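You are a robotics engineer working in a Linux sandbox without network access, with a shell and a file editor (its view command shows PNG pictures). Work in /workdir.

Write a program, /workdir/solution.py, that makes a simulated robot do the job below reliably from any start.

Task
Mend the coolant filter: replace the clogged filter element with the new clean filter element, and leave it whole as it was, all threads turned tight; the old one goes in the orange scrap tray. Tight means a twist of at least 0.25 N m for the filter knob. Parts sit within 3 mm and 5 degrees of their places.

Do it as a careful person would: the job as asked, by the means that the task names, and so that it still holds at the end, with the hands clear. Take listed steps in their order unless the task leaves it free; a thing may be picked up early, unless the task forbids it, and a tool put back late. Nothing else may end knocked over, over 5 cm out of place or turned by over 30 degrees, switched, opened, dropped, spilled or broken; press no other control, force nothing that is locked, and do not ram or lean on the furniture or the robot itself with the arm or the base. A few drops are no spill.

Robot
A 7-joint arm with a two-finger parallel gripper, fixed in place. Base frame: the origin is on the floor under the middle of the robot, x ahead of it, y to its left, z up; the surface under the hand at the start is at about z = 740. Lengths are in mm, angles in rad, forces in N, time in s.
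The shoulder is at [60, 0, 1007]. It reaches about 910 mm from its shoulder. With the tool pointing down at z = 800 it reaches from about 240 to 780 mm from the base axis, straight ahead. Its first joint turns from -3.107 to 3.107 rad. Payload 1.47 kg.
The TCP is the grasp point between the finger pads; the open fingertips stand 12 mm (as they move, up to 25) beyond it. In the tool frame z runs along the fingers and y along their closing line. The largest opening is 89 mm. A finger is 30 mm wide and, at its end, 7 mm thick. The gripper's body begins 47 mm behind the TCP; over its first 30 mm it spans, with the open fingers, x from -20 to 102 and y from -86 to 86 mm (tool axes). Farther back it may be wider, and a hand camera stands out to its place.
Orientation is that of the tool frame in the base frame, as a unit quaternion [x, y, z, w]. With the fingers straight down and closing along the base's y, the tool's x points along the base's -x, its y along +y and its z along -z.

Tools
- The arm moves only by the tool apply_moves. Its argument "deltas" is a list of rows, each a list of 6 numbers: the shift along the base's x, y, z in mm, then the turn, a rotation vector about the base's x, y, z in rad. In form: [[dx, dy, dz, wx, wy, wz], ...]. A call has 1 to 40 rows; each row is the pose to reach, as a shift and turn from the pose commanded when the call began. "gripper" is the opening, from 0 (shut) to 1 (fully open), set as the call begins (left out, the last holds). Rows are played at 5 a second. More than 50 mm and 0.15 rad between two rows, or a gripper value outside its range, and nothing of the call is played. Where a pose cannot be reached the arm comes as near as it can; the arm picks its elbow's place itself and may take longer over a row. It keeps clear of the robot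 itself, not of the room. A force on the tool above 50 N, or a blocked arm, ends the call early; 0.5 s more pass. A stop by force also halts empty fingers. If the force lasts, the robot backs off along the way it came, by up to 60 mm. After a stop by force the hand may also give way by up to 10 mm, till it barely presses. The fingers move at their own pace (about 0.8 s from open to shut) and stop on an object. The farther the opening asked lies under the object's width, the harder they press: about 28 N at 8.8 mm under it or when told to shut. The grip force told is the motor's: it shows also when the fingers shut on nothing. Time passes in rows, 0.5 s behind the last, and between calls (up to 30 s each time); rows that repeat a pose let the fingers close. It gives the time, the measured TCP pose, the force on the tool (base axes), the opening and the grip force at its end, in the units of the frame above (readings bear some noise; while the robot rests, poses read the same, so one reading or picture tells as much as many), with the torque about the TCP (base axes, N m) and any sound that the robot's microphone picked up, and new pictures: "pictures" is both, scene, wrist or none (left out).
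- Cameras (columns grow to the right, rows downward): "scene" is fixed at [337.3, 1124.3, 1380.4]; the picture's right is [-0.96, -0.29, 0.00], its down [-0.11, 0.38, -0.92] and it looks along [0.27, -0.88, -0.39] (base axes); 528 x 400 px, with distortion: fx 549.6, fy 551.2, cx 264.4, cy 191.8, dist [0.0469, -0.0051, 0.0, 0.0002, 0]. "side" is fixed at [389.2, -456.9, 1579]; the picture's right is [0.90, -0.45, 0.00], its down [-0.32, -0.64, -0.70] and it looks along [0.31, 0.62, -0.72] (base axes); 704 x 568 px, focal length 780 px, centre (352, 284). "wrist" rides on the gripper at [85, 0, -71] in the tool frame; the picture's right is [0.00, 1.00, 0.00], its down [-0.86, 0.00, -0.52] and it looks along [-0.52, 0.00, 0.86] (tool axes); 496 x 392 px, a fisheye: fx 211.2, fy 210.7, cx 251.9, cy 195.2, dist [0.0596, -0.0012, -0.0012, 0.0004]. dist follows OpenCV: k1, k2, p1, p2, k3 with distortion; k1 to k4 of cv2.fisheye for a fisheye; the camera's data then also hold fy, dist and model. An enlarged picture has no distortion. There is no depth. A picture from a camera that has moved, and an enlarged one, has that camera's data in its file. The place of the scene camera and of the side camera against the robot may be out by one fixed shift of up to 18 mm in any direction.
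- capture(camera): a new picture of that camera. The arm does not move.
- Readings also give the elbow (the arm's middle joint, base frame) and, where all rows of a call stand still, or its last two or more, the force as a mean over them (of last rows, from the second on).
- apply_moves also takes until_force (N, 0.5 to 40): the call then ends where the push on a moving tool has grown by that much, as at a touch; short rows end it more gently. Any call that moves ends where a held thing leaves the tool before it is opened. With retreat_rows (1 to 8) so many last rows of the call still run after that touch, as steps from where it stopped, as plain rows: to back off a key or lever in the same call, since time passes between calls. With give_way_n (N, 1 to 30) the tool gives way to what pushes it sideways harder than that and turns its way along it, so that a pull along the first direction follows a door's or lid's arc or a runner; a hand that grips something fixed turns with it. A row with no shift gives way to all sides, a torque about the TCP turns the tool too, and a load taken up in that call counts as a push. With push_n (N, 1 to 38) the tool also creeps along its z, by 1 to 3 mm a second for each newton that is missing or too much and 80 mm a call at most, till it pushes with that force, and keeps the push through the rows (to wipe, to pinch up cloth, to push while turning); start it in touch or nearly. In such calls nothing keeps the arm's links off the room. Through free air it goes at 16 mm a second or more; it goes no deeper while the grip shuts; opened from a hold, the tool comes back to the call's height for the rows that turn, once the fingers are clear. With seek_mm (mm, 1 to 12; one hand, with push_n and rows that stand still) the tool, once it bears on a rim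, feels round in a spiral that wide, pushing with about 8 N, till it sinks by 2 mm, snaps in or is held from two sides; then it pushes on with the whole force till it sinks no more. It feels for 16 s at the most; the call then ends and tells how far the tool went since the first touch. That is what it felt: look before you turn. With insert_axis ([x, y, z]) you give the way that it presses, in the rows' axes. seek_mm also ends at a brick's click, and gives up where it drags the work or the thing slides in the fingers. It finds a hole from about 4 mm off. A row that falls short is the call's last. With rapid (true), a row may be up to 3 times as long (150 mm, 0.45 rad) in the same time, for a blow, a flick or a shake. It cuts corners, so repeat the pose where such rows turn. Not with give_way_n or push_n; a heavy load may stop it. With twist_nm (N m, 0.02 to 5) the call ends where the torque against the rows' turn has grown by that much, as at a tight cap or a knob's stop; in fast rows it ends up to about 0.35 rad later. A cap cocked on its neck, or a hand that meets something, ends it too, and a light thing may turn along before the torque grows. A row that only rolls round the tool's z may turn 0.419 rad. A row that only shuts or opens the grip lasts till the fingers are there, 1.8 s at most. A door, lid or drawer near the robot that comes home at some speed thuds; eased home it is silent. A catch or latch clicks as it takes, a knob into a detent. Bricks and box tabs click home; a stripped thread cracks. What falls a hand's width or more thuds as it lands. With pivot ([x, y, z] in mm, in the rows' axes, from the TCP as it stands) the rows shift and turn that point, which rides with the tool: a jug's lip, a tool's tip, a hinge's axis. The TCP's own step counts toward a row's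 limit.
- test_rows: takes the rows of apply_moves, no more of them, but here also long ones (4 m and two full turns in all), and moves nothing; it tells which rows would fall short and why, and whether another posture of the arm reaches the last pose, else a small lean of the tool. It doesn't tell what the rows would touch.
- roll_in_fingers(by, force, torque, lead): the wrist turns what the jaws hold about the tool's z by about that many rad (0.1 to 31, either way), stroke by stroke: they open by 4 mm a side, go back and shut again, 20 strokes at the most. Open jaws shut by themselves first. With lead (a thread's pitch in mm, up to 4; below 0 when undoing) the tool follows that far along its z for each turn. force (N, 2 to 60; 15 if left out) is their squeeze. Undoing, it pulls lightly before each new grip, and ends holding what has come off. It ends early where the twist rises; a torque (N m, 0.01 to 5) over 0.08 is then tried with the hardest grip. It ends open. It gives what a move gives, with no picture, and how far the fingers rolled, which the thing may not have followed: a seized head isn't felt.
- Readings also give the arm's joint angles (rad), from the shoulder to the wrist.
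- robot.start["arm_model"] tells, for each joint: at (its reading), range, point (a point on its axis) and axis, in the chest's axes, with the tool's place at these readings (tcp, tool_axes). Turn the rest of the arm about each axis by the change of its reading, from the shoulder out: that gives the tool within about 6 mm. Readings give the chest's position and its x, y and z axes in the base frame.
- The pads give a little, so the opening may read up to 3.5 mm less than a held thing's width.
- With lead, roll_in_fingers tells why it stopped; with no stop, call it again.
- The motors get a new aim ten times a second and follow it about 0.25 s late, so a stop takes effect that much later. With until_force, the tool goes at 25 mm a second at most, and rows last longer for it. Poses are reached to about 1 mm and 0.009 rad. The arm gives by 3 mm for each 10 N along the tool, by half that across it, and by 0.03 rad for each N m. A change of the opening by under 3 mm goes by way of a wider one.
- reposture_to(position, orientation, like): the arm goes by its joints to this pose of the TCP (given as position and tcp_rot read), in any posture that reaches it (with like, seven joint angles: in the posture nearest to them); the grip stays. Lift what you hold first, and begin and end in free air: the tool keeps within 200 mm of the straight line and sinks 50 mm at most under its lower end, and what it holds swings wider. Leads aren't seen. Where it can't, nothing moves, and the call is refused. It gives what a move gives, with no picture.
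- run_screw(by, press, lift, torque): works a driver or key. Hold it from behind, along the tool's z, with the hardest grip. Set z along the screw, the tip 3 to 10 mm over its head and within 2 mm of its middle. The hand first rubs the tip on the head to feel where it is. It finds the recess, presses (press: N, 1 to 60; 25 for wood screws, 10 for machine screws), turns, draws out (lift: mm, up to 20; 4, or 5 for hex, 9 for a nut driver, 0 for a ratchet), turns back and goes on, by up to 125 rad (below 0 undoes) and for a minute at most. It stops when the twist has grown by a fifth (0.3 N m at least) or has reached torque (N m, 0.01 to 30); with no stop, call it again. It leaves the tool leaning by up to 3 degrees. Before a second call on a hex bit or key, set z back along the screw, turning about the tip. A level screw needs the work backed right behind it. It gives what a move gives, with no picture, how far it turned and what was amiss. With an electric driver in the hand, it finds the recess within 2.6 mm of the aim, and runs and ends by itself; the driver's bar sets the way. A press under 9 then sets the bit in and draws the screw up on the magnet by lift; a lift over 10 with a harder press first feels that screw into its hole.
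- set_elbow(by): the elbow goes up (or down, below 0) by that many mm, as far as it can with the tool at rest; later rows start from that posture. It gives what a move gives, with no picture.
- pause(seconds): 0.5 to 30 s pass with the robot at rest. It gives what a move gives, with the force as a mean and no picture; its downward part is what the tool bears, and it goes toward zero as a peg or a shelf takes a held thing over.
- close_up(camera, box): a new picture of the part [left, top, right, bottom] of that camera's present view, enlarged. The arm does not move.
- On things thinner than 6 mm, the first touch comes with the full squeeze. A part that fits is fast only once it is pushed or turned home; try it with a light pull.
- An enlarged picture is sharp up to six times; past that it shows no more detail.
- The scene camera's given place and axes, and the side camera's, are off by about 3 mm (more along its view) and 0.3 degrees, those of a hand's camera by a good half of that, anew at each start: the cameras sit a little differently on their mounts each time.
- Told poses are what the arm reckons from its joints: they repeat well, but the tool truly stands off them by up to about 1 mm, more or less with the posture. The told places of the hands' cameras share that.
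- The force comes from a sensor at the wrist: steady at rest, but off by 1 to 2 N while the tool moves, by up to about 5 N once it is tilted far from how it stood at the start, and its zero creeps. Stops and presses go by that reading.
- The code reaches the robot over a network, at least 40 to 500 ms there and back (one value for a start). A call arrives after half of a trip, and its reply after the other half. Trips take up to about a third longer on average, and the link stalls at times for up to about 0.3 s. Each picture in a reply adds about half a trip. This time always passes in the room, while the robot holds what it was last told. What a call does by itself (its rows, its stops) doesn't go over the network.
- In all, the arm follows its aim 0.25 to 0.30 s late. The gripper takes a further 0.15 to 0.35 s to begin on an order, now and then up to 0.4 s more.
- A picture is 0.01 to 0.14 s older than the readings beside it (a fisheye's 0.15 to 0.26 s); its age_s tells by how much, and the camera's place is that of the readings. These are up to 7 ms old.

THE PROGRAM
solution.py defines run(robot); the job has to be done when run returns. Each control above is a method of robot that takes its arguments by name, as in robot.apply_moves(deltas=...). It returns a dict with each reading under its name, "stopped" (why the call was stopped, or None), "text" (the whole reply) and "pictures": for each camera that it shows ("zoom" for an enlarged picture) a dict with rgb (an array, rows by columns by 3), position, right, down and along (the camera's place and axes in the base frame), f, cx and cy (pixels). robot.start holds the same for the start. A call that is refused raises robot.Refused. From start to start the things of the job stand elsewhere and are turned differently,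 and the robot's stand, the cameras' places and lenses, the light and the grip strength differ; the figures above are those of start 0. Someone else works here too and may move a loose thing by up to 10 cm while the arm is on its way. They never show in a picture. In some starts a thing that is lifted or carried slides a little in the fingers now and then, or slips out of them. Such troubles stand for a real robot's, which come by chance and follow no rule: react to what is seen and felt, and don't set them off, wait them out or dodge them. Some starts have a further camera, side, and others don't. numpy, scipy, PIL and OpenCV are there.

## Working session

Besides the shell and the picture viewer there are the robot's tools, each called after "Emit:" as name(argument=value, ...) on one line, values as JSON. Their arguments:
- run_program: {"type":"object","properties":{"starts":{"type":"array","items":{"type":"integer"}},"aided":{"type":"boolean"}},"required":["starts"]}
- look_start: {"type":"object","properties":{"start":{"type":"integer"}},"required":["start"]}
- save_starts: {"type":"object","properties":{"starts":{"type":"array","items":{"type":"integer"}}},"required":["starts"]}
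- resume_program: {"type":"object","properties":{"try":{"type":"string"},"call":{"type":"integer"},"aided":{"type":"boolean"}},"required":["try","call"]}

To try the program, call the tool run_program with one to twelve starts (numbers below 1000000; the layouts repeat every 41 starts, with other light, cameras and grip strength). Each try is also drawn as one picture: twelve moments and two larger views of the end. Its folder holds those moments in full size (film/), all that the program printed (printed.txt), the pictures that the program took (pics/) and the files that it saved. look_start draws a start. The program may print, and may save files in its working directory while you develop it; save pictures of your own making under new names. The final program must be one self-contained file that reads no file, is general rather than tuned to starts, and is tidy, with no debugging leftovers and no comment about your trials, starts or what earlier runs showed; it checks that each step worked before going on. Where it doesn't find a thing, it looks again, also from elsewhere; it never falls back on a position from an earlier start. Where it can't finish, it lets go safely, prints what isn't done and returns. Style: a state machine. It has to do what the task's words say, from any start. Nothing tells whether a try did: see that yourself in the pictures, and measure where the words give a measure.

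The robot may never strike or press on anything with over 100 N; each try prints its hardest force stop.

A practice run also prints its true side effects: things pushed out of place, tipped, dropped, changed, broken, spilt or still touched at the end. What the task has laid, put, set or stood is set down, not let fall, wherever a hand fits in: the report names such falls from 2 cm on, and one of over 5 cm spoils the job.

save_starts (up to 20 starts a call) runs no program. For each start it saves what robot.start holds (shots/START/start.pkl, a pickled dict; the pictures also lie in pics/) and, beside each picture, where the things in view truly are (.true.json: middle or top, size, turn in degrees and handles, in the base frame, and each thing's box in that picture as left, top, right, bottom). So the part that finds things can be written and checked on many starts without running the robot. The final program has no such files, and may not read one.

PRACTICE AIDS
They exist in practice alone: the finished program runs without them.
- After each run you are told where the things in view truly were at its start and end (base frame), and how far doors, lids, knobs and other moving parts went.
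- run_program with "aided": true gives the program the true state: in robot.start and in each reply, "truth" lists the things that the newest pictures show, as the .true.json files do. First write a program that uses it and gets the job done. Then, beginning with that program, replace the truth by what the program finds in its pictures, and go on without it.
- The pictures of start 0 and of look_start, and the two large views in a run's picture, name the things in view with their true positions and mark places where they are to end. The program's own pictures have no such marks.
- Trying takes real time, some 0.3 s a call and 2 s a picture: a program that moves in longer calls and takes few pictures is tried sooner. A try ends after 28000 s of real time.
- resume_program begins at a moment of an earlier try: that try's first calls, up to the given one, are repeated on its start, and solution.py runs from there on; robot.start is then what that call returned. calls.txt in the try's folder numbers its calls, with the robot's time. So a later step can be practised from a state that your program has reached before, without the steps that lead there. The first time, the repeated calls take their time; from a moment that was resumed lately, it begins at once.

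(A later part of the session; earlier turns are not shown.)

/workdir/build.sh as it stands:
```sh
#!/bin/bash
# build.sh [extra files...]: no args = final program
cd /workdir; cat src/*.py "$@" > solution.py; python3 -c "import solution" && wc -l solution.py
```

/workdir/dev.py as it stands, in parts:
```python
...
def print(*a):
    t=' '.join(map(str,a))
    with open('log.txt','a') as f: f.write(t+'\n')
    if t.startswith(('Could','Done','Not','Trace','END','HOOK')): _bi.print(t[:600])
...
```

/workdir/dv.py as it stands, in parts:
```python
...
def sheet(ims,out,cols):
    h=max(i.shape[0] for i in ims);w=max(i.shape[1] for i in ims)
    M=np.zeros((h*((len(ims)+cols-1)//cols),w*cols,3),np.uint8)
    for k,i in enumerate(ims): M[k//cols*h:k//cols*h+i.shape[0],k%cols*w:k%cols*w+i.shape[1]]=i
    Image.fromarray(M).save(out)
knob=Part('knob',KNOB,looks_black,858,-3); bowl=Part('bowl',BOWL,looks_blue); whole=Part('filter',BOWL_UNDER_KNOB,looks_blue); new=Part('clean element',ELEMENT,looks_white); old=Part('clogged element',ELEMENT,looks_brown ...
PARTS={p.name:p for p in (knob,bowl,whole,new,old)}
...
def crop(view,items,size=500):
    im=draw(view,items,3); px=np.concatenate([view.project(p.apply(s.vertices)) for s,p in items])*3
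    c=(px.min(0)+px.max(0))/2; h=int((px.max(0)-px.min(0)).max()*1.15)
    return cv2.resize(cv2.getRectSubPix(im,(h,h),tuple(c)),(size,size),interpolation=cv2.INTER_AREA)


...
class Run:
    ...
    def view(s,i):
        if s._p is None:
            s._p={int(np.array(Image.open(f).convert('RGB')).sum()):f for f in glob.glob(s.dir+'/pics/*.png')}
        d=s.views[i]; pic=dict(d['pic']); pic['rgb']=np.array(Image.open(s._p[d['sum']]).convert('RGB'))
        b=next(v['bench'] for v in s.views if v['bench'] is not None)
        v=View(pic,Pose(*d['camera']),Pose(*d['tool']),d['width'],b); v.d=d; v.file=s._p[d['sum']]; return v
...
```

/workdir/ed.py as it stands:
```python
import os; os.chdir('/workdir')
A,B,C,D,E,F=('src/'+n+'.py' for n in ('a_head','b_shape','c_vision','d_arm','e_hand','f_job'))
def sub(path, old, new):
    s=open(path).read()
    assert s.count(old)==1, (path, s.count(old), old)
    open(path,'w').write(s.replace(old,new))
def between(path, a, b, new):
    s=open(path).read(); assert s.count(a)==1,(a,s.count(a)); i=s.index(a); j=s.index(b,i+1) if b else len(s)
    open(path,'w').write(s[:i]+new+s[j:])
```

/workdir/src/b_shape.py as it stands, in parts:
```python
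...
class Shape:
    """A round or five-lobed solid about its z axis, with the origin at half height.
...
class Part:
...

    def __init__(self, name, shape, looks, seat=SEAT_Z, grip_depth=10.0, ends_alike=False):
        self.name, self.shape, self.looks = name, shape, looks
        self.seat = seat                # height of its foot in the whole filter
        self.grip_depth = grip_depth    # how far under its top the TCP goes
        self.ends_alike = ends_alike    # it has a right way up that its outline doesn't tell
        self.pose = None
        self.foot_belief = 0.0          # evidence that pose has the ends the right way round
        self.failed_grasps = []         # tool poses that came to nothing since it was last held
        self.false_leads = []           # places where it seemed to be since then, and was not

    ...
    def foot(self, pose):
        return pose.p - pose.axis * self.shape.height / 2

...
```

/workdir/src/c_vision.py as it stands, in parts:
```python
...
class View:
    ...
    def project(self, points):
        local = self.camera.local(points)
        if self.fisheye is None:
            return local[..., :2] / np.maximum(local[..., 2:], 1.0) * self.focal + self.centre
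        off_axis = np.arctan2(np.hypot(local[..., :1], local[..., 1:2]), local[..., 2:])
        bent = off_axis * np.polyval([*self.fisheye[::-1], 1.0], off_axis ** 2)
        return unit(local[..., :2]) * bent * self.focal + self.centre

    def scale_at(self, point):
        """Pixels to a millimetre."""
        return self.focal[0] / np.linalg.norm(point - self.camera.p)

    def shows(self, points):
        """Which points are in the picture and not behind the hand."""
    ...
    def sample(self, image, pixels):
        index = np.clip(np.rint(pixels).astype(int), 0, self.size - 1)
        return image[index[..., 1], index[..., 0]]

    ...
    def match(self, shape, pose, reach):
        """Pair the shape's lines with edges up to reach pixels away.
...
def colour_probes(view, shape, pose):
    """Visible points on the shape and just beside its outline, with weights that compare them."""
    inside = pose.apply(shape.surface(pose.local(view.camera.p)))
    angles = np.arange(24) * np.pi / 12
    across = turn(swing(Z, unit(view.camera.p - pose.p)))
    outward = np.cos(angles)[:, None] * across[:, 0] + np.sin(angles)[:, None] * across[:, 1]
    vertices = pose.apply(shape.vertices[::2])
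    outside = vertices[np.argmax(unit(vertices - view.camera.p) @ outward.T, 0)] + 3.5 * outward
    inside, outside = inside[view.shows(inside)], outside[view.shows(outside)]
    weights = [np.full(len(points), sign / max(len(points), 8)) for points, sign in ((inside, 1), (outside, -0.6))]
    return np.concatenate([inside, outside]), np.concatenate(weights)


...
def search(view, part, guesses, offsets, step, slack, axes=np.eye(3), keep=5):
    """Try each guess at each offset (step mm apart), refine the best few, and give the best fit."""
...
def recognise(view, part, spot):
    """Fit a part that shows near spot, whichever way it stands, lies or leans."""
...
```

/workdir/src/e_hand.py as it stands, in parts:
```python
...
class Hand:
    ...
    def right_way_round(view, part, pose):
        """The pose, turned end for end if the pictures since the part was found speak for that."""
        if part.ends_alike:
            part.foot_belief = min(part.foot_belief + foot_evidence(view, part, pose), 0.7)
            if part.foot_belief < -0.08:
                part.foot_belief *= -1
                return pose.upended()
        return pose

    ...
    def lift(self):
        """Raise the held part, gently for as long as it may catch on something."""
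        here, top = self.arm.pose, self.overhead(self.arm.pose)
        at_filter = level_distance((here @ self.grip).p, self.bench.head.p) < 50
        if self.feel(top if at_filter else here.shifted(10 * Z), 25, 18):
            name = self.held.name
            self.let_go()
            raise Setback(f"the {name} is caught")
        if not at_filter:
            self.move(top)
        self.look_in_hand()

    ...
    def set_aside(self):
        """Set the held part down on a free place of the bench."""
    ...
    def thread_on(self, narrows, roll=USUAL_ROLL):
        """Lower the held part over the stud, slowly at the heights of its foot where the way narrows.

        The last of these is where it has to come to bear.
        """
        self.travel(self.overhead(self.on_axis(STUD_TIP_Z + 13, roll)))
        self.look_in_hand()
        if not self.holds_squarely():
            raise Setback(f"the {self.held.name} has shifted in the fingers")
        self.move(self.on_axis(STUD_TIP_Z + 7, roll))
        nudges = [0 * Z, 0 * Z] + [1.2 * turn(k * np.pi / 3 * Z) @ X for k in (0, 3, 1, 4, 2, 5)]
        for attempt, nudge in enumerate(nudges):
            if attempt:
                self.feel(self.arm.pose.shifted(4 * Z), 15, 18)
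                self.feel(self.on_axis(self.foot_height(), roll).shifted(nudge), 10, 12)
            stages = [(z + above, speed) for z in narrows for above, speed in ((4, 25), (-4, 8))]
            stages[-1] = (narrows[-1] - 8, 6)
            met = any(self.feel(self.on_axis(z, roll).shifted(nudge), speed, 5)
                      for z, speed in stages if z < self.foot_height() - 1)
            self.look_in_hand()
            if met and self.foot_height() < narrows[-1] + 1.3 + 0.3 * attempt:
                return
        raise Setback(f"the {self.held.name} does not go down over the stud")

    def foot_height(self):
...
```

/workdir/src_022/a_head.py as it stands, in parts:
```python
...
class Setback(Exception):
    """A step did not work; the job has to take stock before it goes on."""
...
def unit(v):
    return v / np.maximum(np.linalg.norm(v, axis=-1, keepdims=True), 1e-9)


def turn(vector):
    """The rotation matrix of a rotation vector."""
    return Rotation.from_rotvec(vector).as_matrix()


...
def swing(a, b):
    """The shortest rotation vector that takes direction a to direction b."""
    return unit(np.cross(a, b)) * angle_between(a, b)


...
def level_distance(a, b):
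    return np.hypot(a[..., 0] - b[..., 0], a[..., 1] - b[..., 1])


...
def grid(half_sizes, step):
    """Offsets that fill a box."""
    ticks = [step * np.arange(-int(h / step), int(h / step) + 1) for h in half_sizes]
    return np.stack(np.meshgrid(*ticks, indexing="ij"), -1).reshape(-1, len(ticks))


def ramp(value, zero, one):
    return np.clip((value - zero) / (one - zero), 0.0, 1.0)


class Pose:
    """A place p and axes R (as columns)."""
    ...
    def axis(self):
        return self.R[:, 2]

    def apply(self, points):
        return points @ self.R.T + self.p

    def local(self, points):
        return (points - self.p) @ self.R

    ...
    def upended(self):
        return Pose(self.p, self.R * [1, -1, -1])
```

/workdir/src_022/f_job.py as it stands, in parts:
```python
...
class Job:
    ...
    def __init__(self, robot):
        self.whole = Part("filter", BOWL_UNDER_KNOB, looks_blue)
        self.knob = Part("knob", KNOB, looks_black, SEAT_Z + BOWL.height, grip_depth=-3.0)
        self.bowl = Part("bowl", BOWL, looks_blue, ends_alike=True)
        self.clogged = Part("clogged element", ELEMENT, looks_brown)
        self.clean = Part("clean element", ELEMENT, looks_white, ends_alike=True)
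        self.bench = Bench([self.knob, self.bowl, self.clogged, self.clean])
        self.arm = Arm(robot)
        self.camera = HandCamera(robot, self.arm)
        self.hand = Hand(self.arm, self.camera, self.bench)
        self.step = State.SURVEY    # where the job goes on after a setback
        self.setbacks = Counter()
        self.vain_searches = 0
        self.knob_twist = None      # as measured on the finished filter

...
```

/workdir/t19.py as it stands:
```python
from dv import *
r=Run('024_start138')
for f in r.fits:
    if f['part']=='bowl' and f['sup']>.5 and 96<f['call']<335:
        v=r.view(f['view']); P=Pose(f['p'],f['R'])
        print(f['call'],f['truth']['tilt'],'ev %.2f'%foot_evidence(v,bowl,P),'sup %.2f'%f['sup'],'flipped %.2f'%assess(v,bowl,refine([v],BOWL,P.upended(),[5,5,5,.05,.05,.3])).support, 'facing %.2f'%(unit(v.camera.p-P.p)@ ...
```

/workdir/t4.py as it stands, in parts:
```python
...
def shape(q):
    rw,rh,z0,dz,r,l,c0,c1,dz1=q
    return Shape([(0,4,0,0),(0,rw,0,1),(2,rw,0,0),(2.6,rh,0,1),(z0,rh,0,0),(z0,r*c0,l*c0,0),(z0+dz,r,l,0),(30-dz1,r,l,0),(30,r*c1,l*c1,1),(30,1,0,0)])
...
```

```bash
cd /workdir && cat > e1.py <<'E'
from ed import *
between(C,"def foot_evidence(","def recognise(",'''def hole_clarity(view, part, guess):
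    """How much shows (0 to 1) of the rim of the hole in the end that faces the camera."""
    pose = search(view, part, [guess], grid([2, 2, 4], 2) @ guess.R.T, 2, [3, 3, 3, 0.03, 0.03, 0.1], keep=3).pose
    points, found, _, clarity = view.match(part.shape, pose, 2)
    clarity = clarity * ramp(np.linalg.norm(found - view.project(pose.apply(points)), axis=1), 2.0, 1.2)
    return clarity[level_distance(points, 0 * Z) < part.shape.radius - 2].sum() / Shape.SIDES


def foot_evidence(view, part, pose):
    """Above 0 where a picture bears out which end of a round part is its foot: the hole there is the wider one."""
    if pose.local(view.camera.p)[2] > 0:
        return -foot_evidence(view, part, pose.upended())
    facing = unit(part.foot(pose) - view.camera.p) @ pose.axis
    weight = ramp(facing, 0.25, 0.55) * ramp(facing * view.scale_at(pose.p), 0.4, 1.5)
    if weight == 0:
        return 0.0
    return weight * (hole_clarity(view, part, pose) - hole_clarity(view, part, pose.upended()) + 0.33)


''')
E
python3 e1.py && python3 t19.py && cat > t21.py <<'E'
from dv import *
import sys
from multiprocessing import Pool
def one(d):
    try: r=Run(d[5:])
    except Exception: return []
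    out=[]; last=None
    for f in r.fits:
        if f['part'] not in('bowl','clean element') or f['sup']<0.55 or f['sup']+.4*f['col']<.75 or not f['truth']: continue
        x=r.views[f['view']]; t=f['truth']
        if np.linalg.norm(f['p']-t['centre'])>10 or np.linalg.norm(f['p']-x['camera'][0])>260 or t['tilt']>20 or last==f['view']: continue
        last=f['view']; P=Pose(f['p'],f['R'])
        out.append((round(foot_evidence(r.view(f['view']),PARTS[f['part']],P)*np.sign(P.axis[2]),2),f['part'],d[5:],f['call']))
    return out
o=sorted(sum(Pool(2).map(one,sorted(sum((glob.glob('runs/%s*'%p) for p in sys.argv[1:]),[])),1),[]))
print(len(o),np.percentile([e[0] for e in o],[0,5,25,50,95])); print(*o[:8],sep='\n'); print([e for e in o if e[0]>0.02][:12])
E
timeout 540 python3 t21.py 019 020 024
```

```text
100 90 ev -0.07 sup 0.65 flipped 0.96 facing -0.47
103 90 ev 0.00 sup 0.56 flipped 0.57 facing -0.11
112 90 ev -0.00 sup 0.70 flipped 0.69 facing 0.04
118 90 ev 0.00 sup 0.81 flipped 0.91 facing -0.06
265 90 ev -0.00 sup 0.61 flipped 0.64 facing 0.29
268 90 ev -0.00 sup 0.59 flipped 0.77 facing 0.56
273 90 ev -0.01 sup 0.59 flipped 0.72 facing 0.57
273 90 ev -0.01 sup 0.59 flipped 0.72 facing 0.57
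278 90 ev -0.01 sup 0.66 flipped 0.76 facing 0.57
278 90 ev -0.01 sup 0.66 flipped 0.76 facing 0.57
284 90 ev -0.00 sup 0.82 flipped 0.85 facing 0.33
292 90 ev -0.00 sup 0.79 flipped 0.74 facing 0.44
295 90 ev -0.00 sup 0.81 flipped 0.79 facing 0.27
300 90 ev -0.00 sup 0.74 flipped 0.73 facing 0.26
307 179 ev -0.00 sup 0.71 flipped 0.71 facing 0.28
313 180 ev -0.00 sup 0.69 flipped 0.75 facing 0.45
317 180 ev -0.87 sup 0.61 flipped 0.42 facing 0.87
320 180 ev -1.06 sup 0.51 flipped 0.53 facing 0.77
324 180 ev -0.47 sup 0.77 flipped 0.67 facing 0.78
328 180 ev -0.45 sup 0.73 flipped 0.64 facing 0.78
333 180 ev -0.53 sup 0.75 flipped 0.67 facing 0.78
715 [-0.16 -0.    0.29  0.49  0.65]
(np.float64(-0.16), 'bowl', '024_start129', 74)
(np.float64(-0.09), 'bowl', '020_start19', 220)
(np.float64(-0.08), 'bowl', '020_start19', 68)
(np.float64(-0.04), 'bowl', '020_start19', 80)
(np.float64(-0.0), 'bowl', '019_start17', 137)
(np.float64(-0.0), 'bowl', '019_start17', 141)
(np.float64(-0.0), 'bowl', '019_start17', 146)
(np.float64(-0.0), 'bowl', '019_start2', 249)
[(np.float64(0.04), 'bowl', '019_start5', 74), (np.float64(0.04), 'bowl', '019_start59', 202), (np.float64(0.04), 'bowl', '020_start19', 65), (np.float64(0.04), 'clean element', '024_start123', 241), (np.float64(0.06), 'bowl', '024_start129', 71), (np.float64(0.07), 'bowl', '019_start2', 68), (np.float64(0.07), 'bowl', '019_start2', 281), (np.float64(0.07), 'bowl', '020_start12', 65), (np.float64(0.08), 'bowl', '024_start132', 77), (np.float64(0.09), 'bowl', '020_start9', 68), (np.float64(0.1), 'bowl', '019_start15', 84), (np.float64(0.1), 'bowl', '020_start14', 74)]
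```

```bash
cd /workdir && cat > t22.py <<'E'
from dv import *
ims=[]
for run,c in (('024_start129',74),('020_start19',220),('020_start19',68),('019_start5',74),('024_start129',216),('024_start129',224)):
    r=Run(run); f=[f for f in r.fits if f['call']==c][0]; v=r.view(f['view']); P=Pose(f['p'],f['R']); part=PARTS[f['part']]
    if P.local(v.camera.p)[2]<0: P=P.upended()
    a,b=(search(v,part,[Q],grid([2,2,4],2)@P.R.T,2,[3,3,3,.03,.03,.1],keep=3) for Q in (P,P.upended()))
    print(run,c,'%.2f %.2f  sup %.2f %.2f'%(hole_clarity(v,part,P),hole_clarity(v,part,P.upended()),a.support,b.support))
    ims.append(crop(v,[(part.shape,b.pose)]))
sheet(ims,'v/s.png',3)
E
python3 t22.py
```

```text
024_start129 74 0.44 0.27  sup 0.75 0.71
020_start19 220 0.47 0.23  sup 0.86 0.69
020_start19 68 0.65 0.40  sup 0.80 0.75
019_start5 74 0.45 0.08  sup 0.78 0.65
024_start129 216 0.48 0.42  sup 0.79 0.73
024_start129 224 0.65 0.50  sup 0.79 0.74
```

View /workdir/v/s.png

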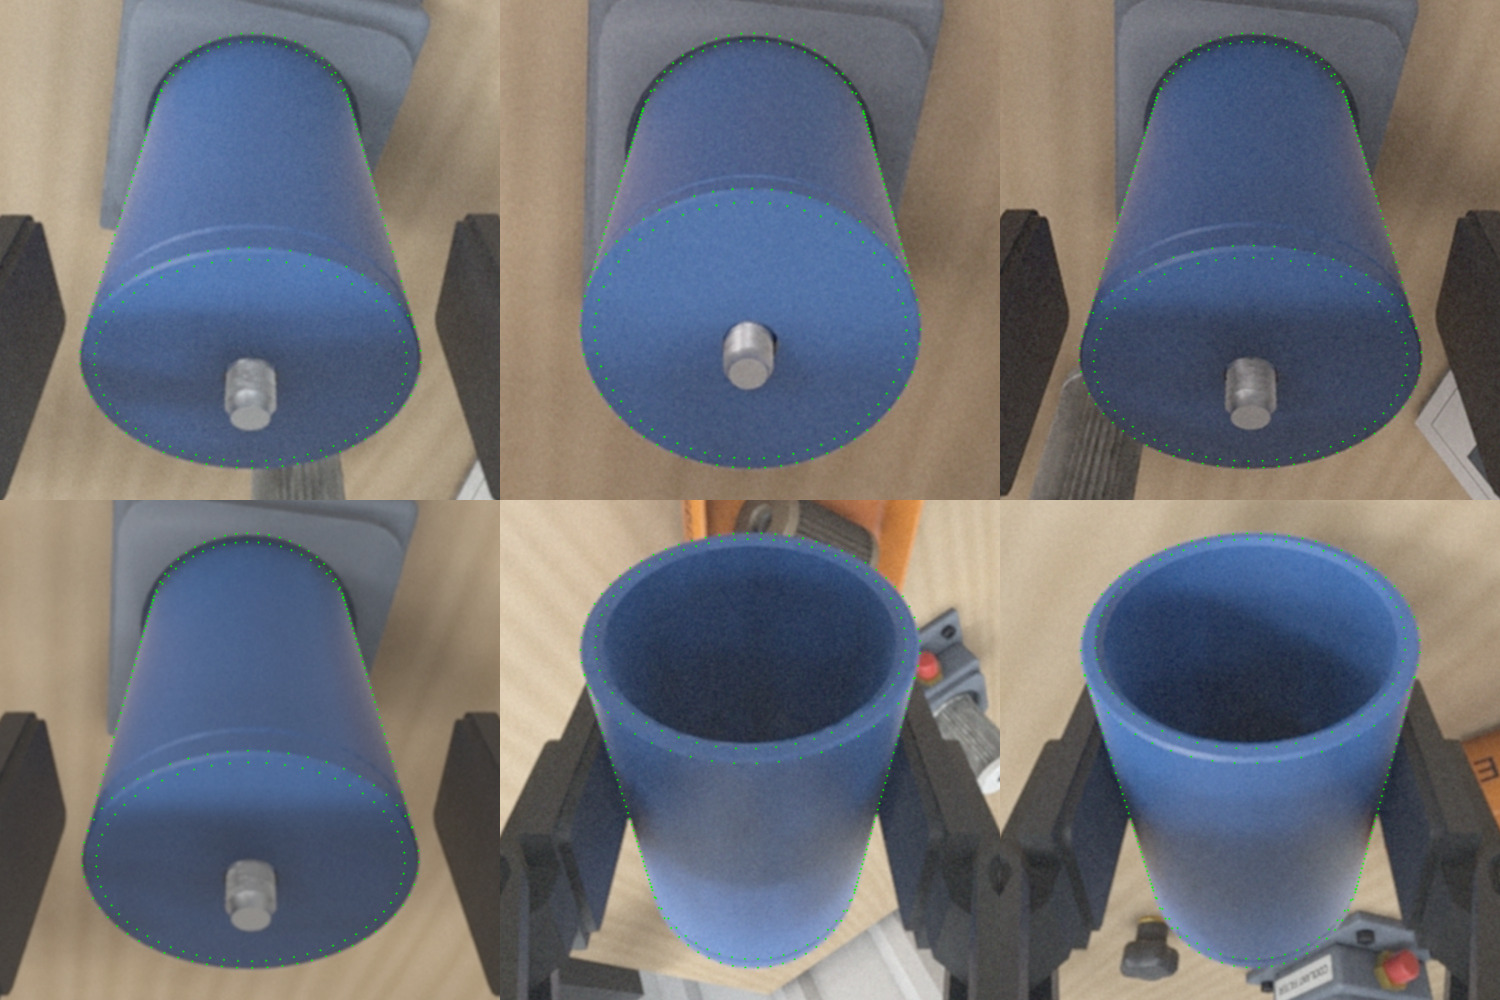

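```bash
cd /workdir && cat > t20.py <<'E'
from dv import *
import sys
from multiprocessing import Pool
a_=np.arange(48)*np.pi/24; circ=np.stack([np.cos(a_),np.sin(a_),0*a_],-1)
def con(view,pose,z,r0,r1):
    p0,p1=(pose.apply(circ*r+Z*z) for r in (r0,r1)); ok=view.shows(p0)&view.shows(p1)
    if ok.sum()<8: return np.nan
    return np.median((view.sample(view.tones,view.project(p1))-view.sample(view.tones,view.project(p0))).mean(1)[ok])
def one(d):
    try: r=Run(d[5:])
    except Exception: return []
    out=[]; n=0; last=None
    for f in r.fits:
        if f['part'] not in('bowl','clean element') or f['sup']<0.55 or f['sup']+.4*f['col']<.75 or not f['truth']: continue
        x=r.views[f['view']]; t=f['truth']
        if np.linalg.norm(f['p']-t['centre'])>10 or np.linalg.norm(f['p']-x['camera'][0])>260: continue
        if last==f['view'] or '138' in d and f['call']>400: continue
        last=f['view']
        v=r.view(f['view']); P=Pose(f['p'],f['R']); part=PARTS[f['part']]
        if P.local(v.camera.p)[2]<0: P=P.upended()      # top toward the camera
        facing=unit(v.camera.p-P.apply(Z*part.shape.height/2))@P.axis
        if facing<0.2: continue
        label=np.sign(np.cos(np.radians(t['tilt']))*P.axis[2]) if abs(t['tilt']-90)>12 else 0
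        b=search(v,part,[P.upended()],grid([2,2,4],2)@P.R.T,2,[3,3,3,.03,.03,.1],keep=2).pose.upended()
        h=part.shape.height/2; rr=(21,26.2) if part is bowl else (8.7,11)
        out.append((f['part'],label,facing,con(v,P,h,*rr),con(v,b,h,*rr),d[5:],f['call']))
    return out
o=sum(Pool(2).map(one,sorted(sum((glob.glob('runs/%s*'%p) for p in sys.argv[1:]),[])),1),[])
pickle.dump(o,open('v/t20b.pkl','wb')); print(len(o))
for p in ('bowl','clean element'):
  for lab in (1,-1):
    a=np.array([e[2:5] for e in o if e[0]==p and e[1]==lab]); print(p,lab,len(a)); print(np.nanpercentile(a,[0,1,5,50,95,99,100],axis=0).T)
  print(np.array(sorted([e[2:5] for e in o if e[0]==p and e[1]==0],key=lambda e:e[2])).T)
E
time timeout 575 python3 t20.py 019 020 021 023 024
```

```text
1282
bowl 1 649
[[ 0.21  0.23  0.56  0.59  0.82  0.85  0.99]
 [-0.03 -0.01 -0.    0.01  0.02  0.03  0.04]
 [-0.03 -0.02 -0.01  0.01  0.02  0.03  0.09]]
bowl -1 38
[[0.24 0.24 0.25 0.63 0.99 0.99 0.99]
 [0.12 0.15 0.23 0.32 0.75 0.78 0.78]
 [0.25 0.25 0.25 0.37 0.77 0.78 0.78]]
[[ 0.99  0.99  0.91  0.91  0.98  0.99  0.9   0.9   0.92  0.9   0.92  0.25  0.9   0.22  0.25  0.23  0.5   0.91  0.25  0.23  0.67  0.21  0.23  0.96  0.2   0.83  1.    0.65  0.67  0.83  0.67  0.91
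   0.91  0.24  0.24  1.    1.    0.23  0.24  0.25  0.24  0.22  0.25  0.25  0.24  0.25  0.25  0.25  0.25  0.69  0.24  0.22  0.88  0.23  0.25  0.93  0.93  0.66  0.78  0.93  0.67  0.48  0.68  0.88
   0.98  0.67  0.24  0.91  0.83  0.98  0.81  0.87  0.81  0.26  0.27  0.98  0.48  0.26  0.48  0.24  0.98  0.26  0.27  0.66  0.49  0.25  0.86  0.26  0.25  0.67  0.85  0.85  0.66  0.27]
 [-0.02 -0.02 -0.02 -0.02 -0.02 -0.02 -0.02 -0.01 -0.01 -0.01 -0.01 -0.01 -0.01 -0.01 -0.01 -0.01 -0.01 -0.01 -0.01 -0.01 -0.   -0.01 -0.01 -0.01 -0.   -0.   -0.   -0.   -0.   -0.   -0.   -0.
  -0.   -0.01 -0.01  0.   -0.   -0.    0.    0.    0.   -0.    0.    0.    0.    0.01  0.    0.01  0.01  0.08  0.05  0.08  0.18  0.06  0.05  0.2   0.21  0.2   0.21  0.22  0.22  0.16  0.23  0.23
   0.23  0.23  0.08  0.23  0.24  0.24  0.24  0.25  0.24  0.31  0.31  0.26  0.32  0.38  0.28  0.21  0.29  0.3   0.32  0.32  0.35  0.25  0.33  0.34  0.32  0.34  0.35  0.37  0.38  0.45]
 [-0.02 -0.02 -0.02 -0.02 -0.02 -0.02 -0.02 -0.01 -0.01 -0.01 -0.01 -0.01 -0.01 -0.01 -0.01 -0.01 -0.01 -0.01 -0.01 -0.01 -0.01 -0.01 -0.01 -0.01 -0.   -0.   -0.   -0.   -0.   -0.   -0.   -0.
  -0.   -0.   -0.    0.    0.    0.    0.01  0.01  0.01  0.01  0.01  0.01  0.01  0.01  0.02  0.03  0.03  0.05  0.13  0.17  0.18  0.19  0.2   0.21  0.21  0.21  0.21  0.22  0.22  0.22  0.23  0.23
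   0.23  0.23  0.23  0.24  0.24  0.24  0.25  0.25  0.25  0.26  0.27  0.27  0.27  0.28  0.28  0.29  0.29  0.29  0.32  0.32  0.32  0.32  0.33  0.33  0.33  0.35  0.36  0.37  0.38  0.44]]
clean element 1 411
[[ 0.22  0.24  0.41  0.58  0.83  0.94  1.  ]
 [-0.02 -0.02 -0.01  0.    0.03  0.04  0.04]
 [-0.02 -0.02 -0.01  0.01  0.03  0.03  0.04]]
clean element -1 29
[[0.28 0.36 0.57 0.94 1.   1.   1.  ]
 [0.09 0.09 0.11 0.13 0.18 0.18 0.18]
 [0.1  0.1  0.1  0.14 0.18 0.18 0.18]]
[[ 0.25  0.25  1.    0.99  0.99  0.92  0.92  1.    0.92  0.93  0.68  0.93  0.99  0.92  0.99  0.8   0.24  0.25  0.89  0.24  0.24  0.88  0.25  0.24  0.27  0.24  0.25  0.24  0.25  0.48  0.32  0.25
   0.27  0.25  0.32  0.26  0.24  0.98  0.48  0.49  0.66  0.3   0.65  0.65  0.65  0.48  0.95  0.84  0.88  0.66  0.48  0.98  0.83  0.87  0.95  0.65  0.79  0.98  0.82  0.91  0.95]
 [-0.02 -0.01 -0.01 -0.   -0.   -0.   -0.   -0.    0.   -0.    0.    0.    0.    0.    0.    0.    0.    0.    0.01  0.01  0.01  0.01  0.01  0.01  0.01  0.01  0.02  0.02  0.02  0.02  0.02  0.02
   0.03  0.03  0.01  0.02  0.02  0.04  0.04  0.06  0.06  0.07  0.07  0.07  0.07  0.08  0.09  0.02  0.11  0.03  0.09  0.09  0.04  0.1   0.12  0.13  0.04  0.14  0.14  0.16  0.15]
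 [-0.02 -0.01 -0.01 -0.   -0.   -0.   -0.   -0.   -0.   -0.   -0.    0.    0.    0.    0.    0.    0.    0.01  0.01  0.01  0.01  0.01  0.01  0.01  0.01  0.01  0.02  0.02  0.02  0.02  0.02  0.02
   0.02  0.03  0.03  0.03  0.03  0.04  0.04  0.06  0.07  0.07  0.07  0.07  0.07  0.08  0.08  0.09  0.09  0.09  0.09  0.09  0.09  0.1   0.12  0.13  0.13  0.13  0.14  0.14  0.15]]
real	2m44.610s
user	5m2.536s
sys	0m15.548s
```

```bash
cd /workdir && cat > e1.py <<'E'
from ed import *
between(C,"def hole_clarity(","def recognise(",'''def foot_evidence(view, part, pose):
    """Above 0 where a picture bears out which end of a round part is its foot, by the wide dark mouth there."""
    if pose.local(view.camera.p)[2] > 0:
        return -foot_evidence(view, part, pose.upended())
    facing = unit(part.foot(pose) - view.camera.p) @ pose.axis
    refitted = search(view, part, [pose], grid([2, 2, 4], 2) @ pose.R.T, 2, [3, 3, 3, 0.03, 0.03, 0.1], keep=2).pose
    contrasts = []
    for guess in (pose, refitted):
        inner, outer = (view.sample(view.tones, view.project(part.foot(guess) + radius * circle(48, guess.R)))
                        for radius in part.mouth)
        contrasts.append(np.median((outer - inner).mean(1)))
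    return ramp(facing * np.ptp(part.mouth), 0.7, 1.4) * np.clip(10 * (np.mean(contrasts) - 0.05), -0.5, 0.5)


''')
sub(C,'''    angles = np.arange(24) * np.pi / 12
    across = turn(swing(Z, unit(view.camera.p - pose.p)))
    outward = np.cos(angles)[:, None] * across[:, 0] + np.sin(angles)[:, None] * across[:, 1]
''','''    outward = circle(24, turn(swing(Z, unit(view.camera.p - pose.p))))
''')
sub(A,'''def ramp(''','''def circle(count, axes):
    """Directions all round in the plane of the first two axes."""
    angles = np.arange(count)[:, None] * 2 * np.pi / count
    return np.cos(angles) * axes[:, 0] + np.sin(angles) * axes[:, 1]


def ramp(''')
sub(B,"grip_depth=10.0, ends_alike=False):","grip_depth=10.0, mouth=None):")
sub(B,"        self.ends_alike = ends_alike    # it has a right way up that its outline doesn't tell\n","        self.mouth = mouth              # radii inside and outside the rim of the hole that marks its foot\n")
sub(E,"if part.ends_alike:","if part.mouth is not None:")
sub(F,"looks_blue, ends_alike=True)","looks_blue, mouth=(21.0, 26.2))")
sub(F,"looks_white, ends_alike=True)","looks_white, mouth=(8.7, 11.0))")
E
python3 e1.py && python3 t19.py && timeout 540 python3 t21.py 019 020 024
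```

```text
Traceback (most recent call last):
  File "/workdir/t19.py", line 6, in <module>
    print(f['call'],f['truth']['tilt'],'ev %.2f'%foot_evidence(v,bowl,P),'sup %.2f'%f['sup'],'flipped %.2f'%assess(v,bowl,refine([v],BOWL,P.upended(),[5,5,5,.05,.05,.3])).support, 'facing %.2f'%(unit(v.camera.p-P.p)@P.axis))
                                                 ~~~~~~~~~~~~~^^^^^^^^^^
  File "<string>", line 543, in foot_evidence
TypeError: 'NoneType' object is not iterable
```

```bash
cd /workdir && sed -i "s/Part('bowl',BOWL,looks_blue)/Part('bowl',BOWL,looks_blue,mouth=(21,26.2))/; s/ELEMENT,looks_white)/ELEMENT,looks_white,mouth=(8.7,11))/" dv.py && python3 t19.py && timeout 540 python3 t21.py 019 020 024
```

```text
100 90 ev -0.48 sup 0.65 flipped 0.96 facing -0.47
103 90 ev -0.00 sup 0.56 flipped 0.57 facing -0.11
112 90 ev 0.00 sup 0.70 flipped 0.69 facing 0.04
118 90 ev -0.00 sup 0.81 flipped 0.91 facing -0.06
265 90 ev -0.00 sup 0.61 flipped 0.64 facing 0.29
268 90 ev -0.40 sup 0.59 flipped 0.77 facing 0.56
273 90 ev -0.46 sup 0.59 flipped 0.72 facing 0.57
273 90 ev -0.46 sup 0.59 flipped 0.72 facing 0.57
278 90 ev -0.46 sup 0.66 flipped 0.76 facing 0.57
278 90 ev -0.46 sup 0.66 flipped 0.76 facing 0.57
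284 90 ev -0.00 sup 0.82 flipped 0.85 facing 0.33
292 90 ev -0.33 sup 0.79 flipped 0.74 facing 0.44
295 90 ev 0.00 sup 0.81 flipped 0.79 facing 0.27
300 90 ev 0.00 sup 0.74 flipped 0.73 facing 0.26
307 179 ev 0.00 sup 0.71 flipped 0.71 facing 0.28
313 180 ev -0.38 sup 0.69 flipped 0.75 facing 0.45
317 180 ev -0.50 sup 0.61 flipped 0.42 facing 0.87
320 180 ev -0.50 sup 0.51 flipped 0.53 facing 0.77
324 180 ev -0.50 sup 0.77 flipped 0.67 facing 0.78
328 180 ev -0.50 sup 0.73 flipped 0.64 facing 0.78
333 180 ev -0.50 sup 0.75 flipped 0.67 facing 0.78
715 [0.   0.   0.35 0.42 0.5 ]
(np.float64(0.0), 'bowl', '019_start2', 249)
(np.float64(0.0), 'bowl', '019_start4', 194)
(np.float64(0.0), 'bowl', '019_start4', 200)
(np.float64(0.0), 'bowl', '019_start46', 229)
(np.float64(0.0), 'bowl', '019_start48', 200)
(np.float64(0.0), 'bowl', '020_start11', 198)
(np.float64(0.0), 'bowl', '020_start12', 183)
(np.float64(0.0), 'bowl', '020_start13', 188)
[(np.float64(0.1), 'clean element', '019_start4', 146), (np.float64(0.14), 'clean element', '019_start4', 130), (np.float64(0.14), 'clean element', '019_start4', 134), (np.float64(0.16), 'bowl', '019_start2', 71), (np.float64(0.16), 'clean element', '019_start2', 233), (np.float64(0.16), 'clean element', '019_start4', 137), (np.float64(0.16), 'clean element', '020_start8', 128), (np.float64(0.17), 'clean element', '019_start4', 149), (np.float64(0.18), 'clean element', '020_start12', 142), (np.float64(0.18), 'clean element', '020_start16', 153), (np.float64(0.19), 'clean element', '024_start129', 157), (np.float64(0.2), 'clean element', '020_start9', 262)]
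```

```bash
cd /workdir && cat > e1.py <<'E'
from ed import *
sub(E,'''        raise Setback(f"the {self.held.name} does not go down over the stud")
''','''        name = self.held.name
        self.lift()
        self.set_aside()
        raise Setback(f"the {name} does not go down over the stud")
''')
E
python3 e1.py && cat h_any.py && ./build.sh dev.py h_any.py
```

```text
def _hook(job,spy):
    rng=np.random.default_rng()
    hand,arm=job.hand,job.arm; p0=arm.play
    steps=[State.REMOVE_KNOB,State.START_KNOB,State.REMOVE_BOWL,State.FIT_BOWL,State.SCRAP_ELEMENT,State.FIT_ELEMENT]
    todo={steps[i]:(rng.uniform(-25,14),rng.choice([0,0,8,20,35])) for i in rng.choice(6,3,replace=False)}
    def play(poses,**o):
        if hand.held is not None and job.step in todo and 'gripper' not in o and 'push_n' not in o:
            h,r=todo[job.step]; going_on=job.step in (State.START_KNOB,State.FIT_BOWL,State.FIT_ELEMENT)
            if hand.held is job.knob: h=abs(h)/2
            for k,P in enumerate(poses):
                f=hand.held.foot(P@hand.grip); d=level_distance(f,job.bench.head.p)
                if r: hit=d<r if going_on else d>r
                else: hit=d<4 and (f[2]<STUD_TIP_Z+h if going_on else f[2]>STUD_TIP_Z+min(h,12))
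                if hit:
                    del todo[job.step]; w=arm.width
                    p0(poses[:k+1],**o); p0([arm.pose]*2,gripper=(w+6)/89); spy.pause(seconds=1)
                    print('HOOK dropped',hand.held.name,'foot',f-at_height(job.bench.head.p,STUD_TIP_Z))
                    p0([arm.pose]*2,gripper=(2*hand.held.shape.radius-14)/89)
                    return False
        return p0(poses,**o)
    arm.play=play
1759 solution.py
```

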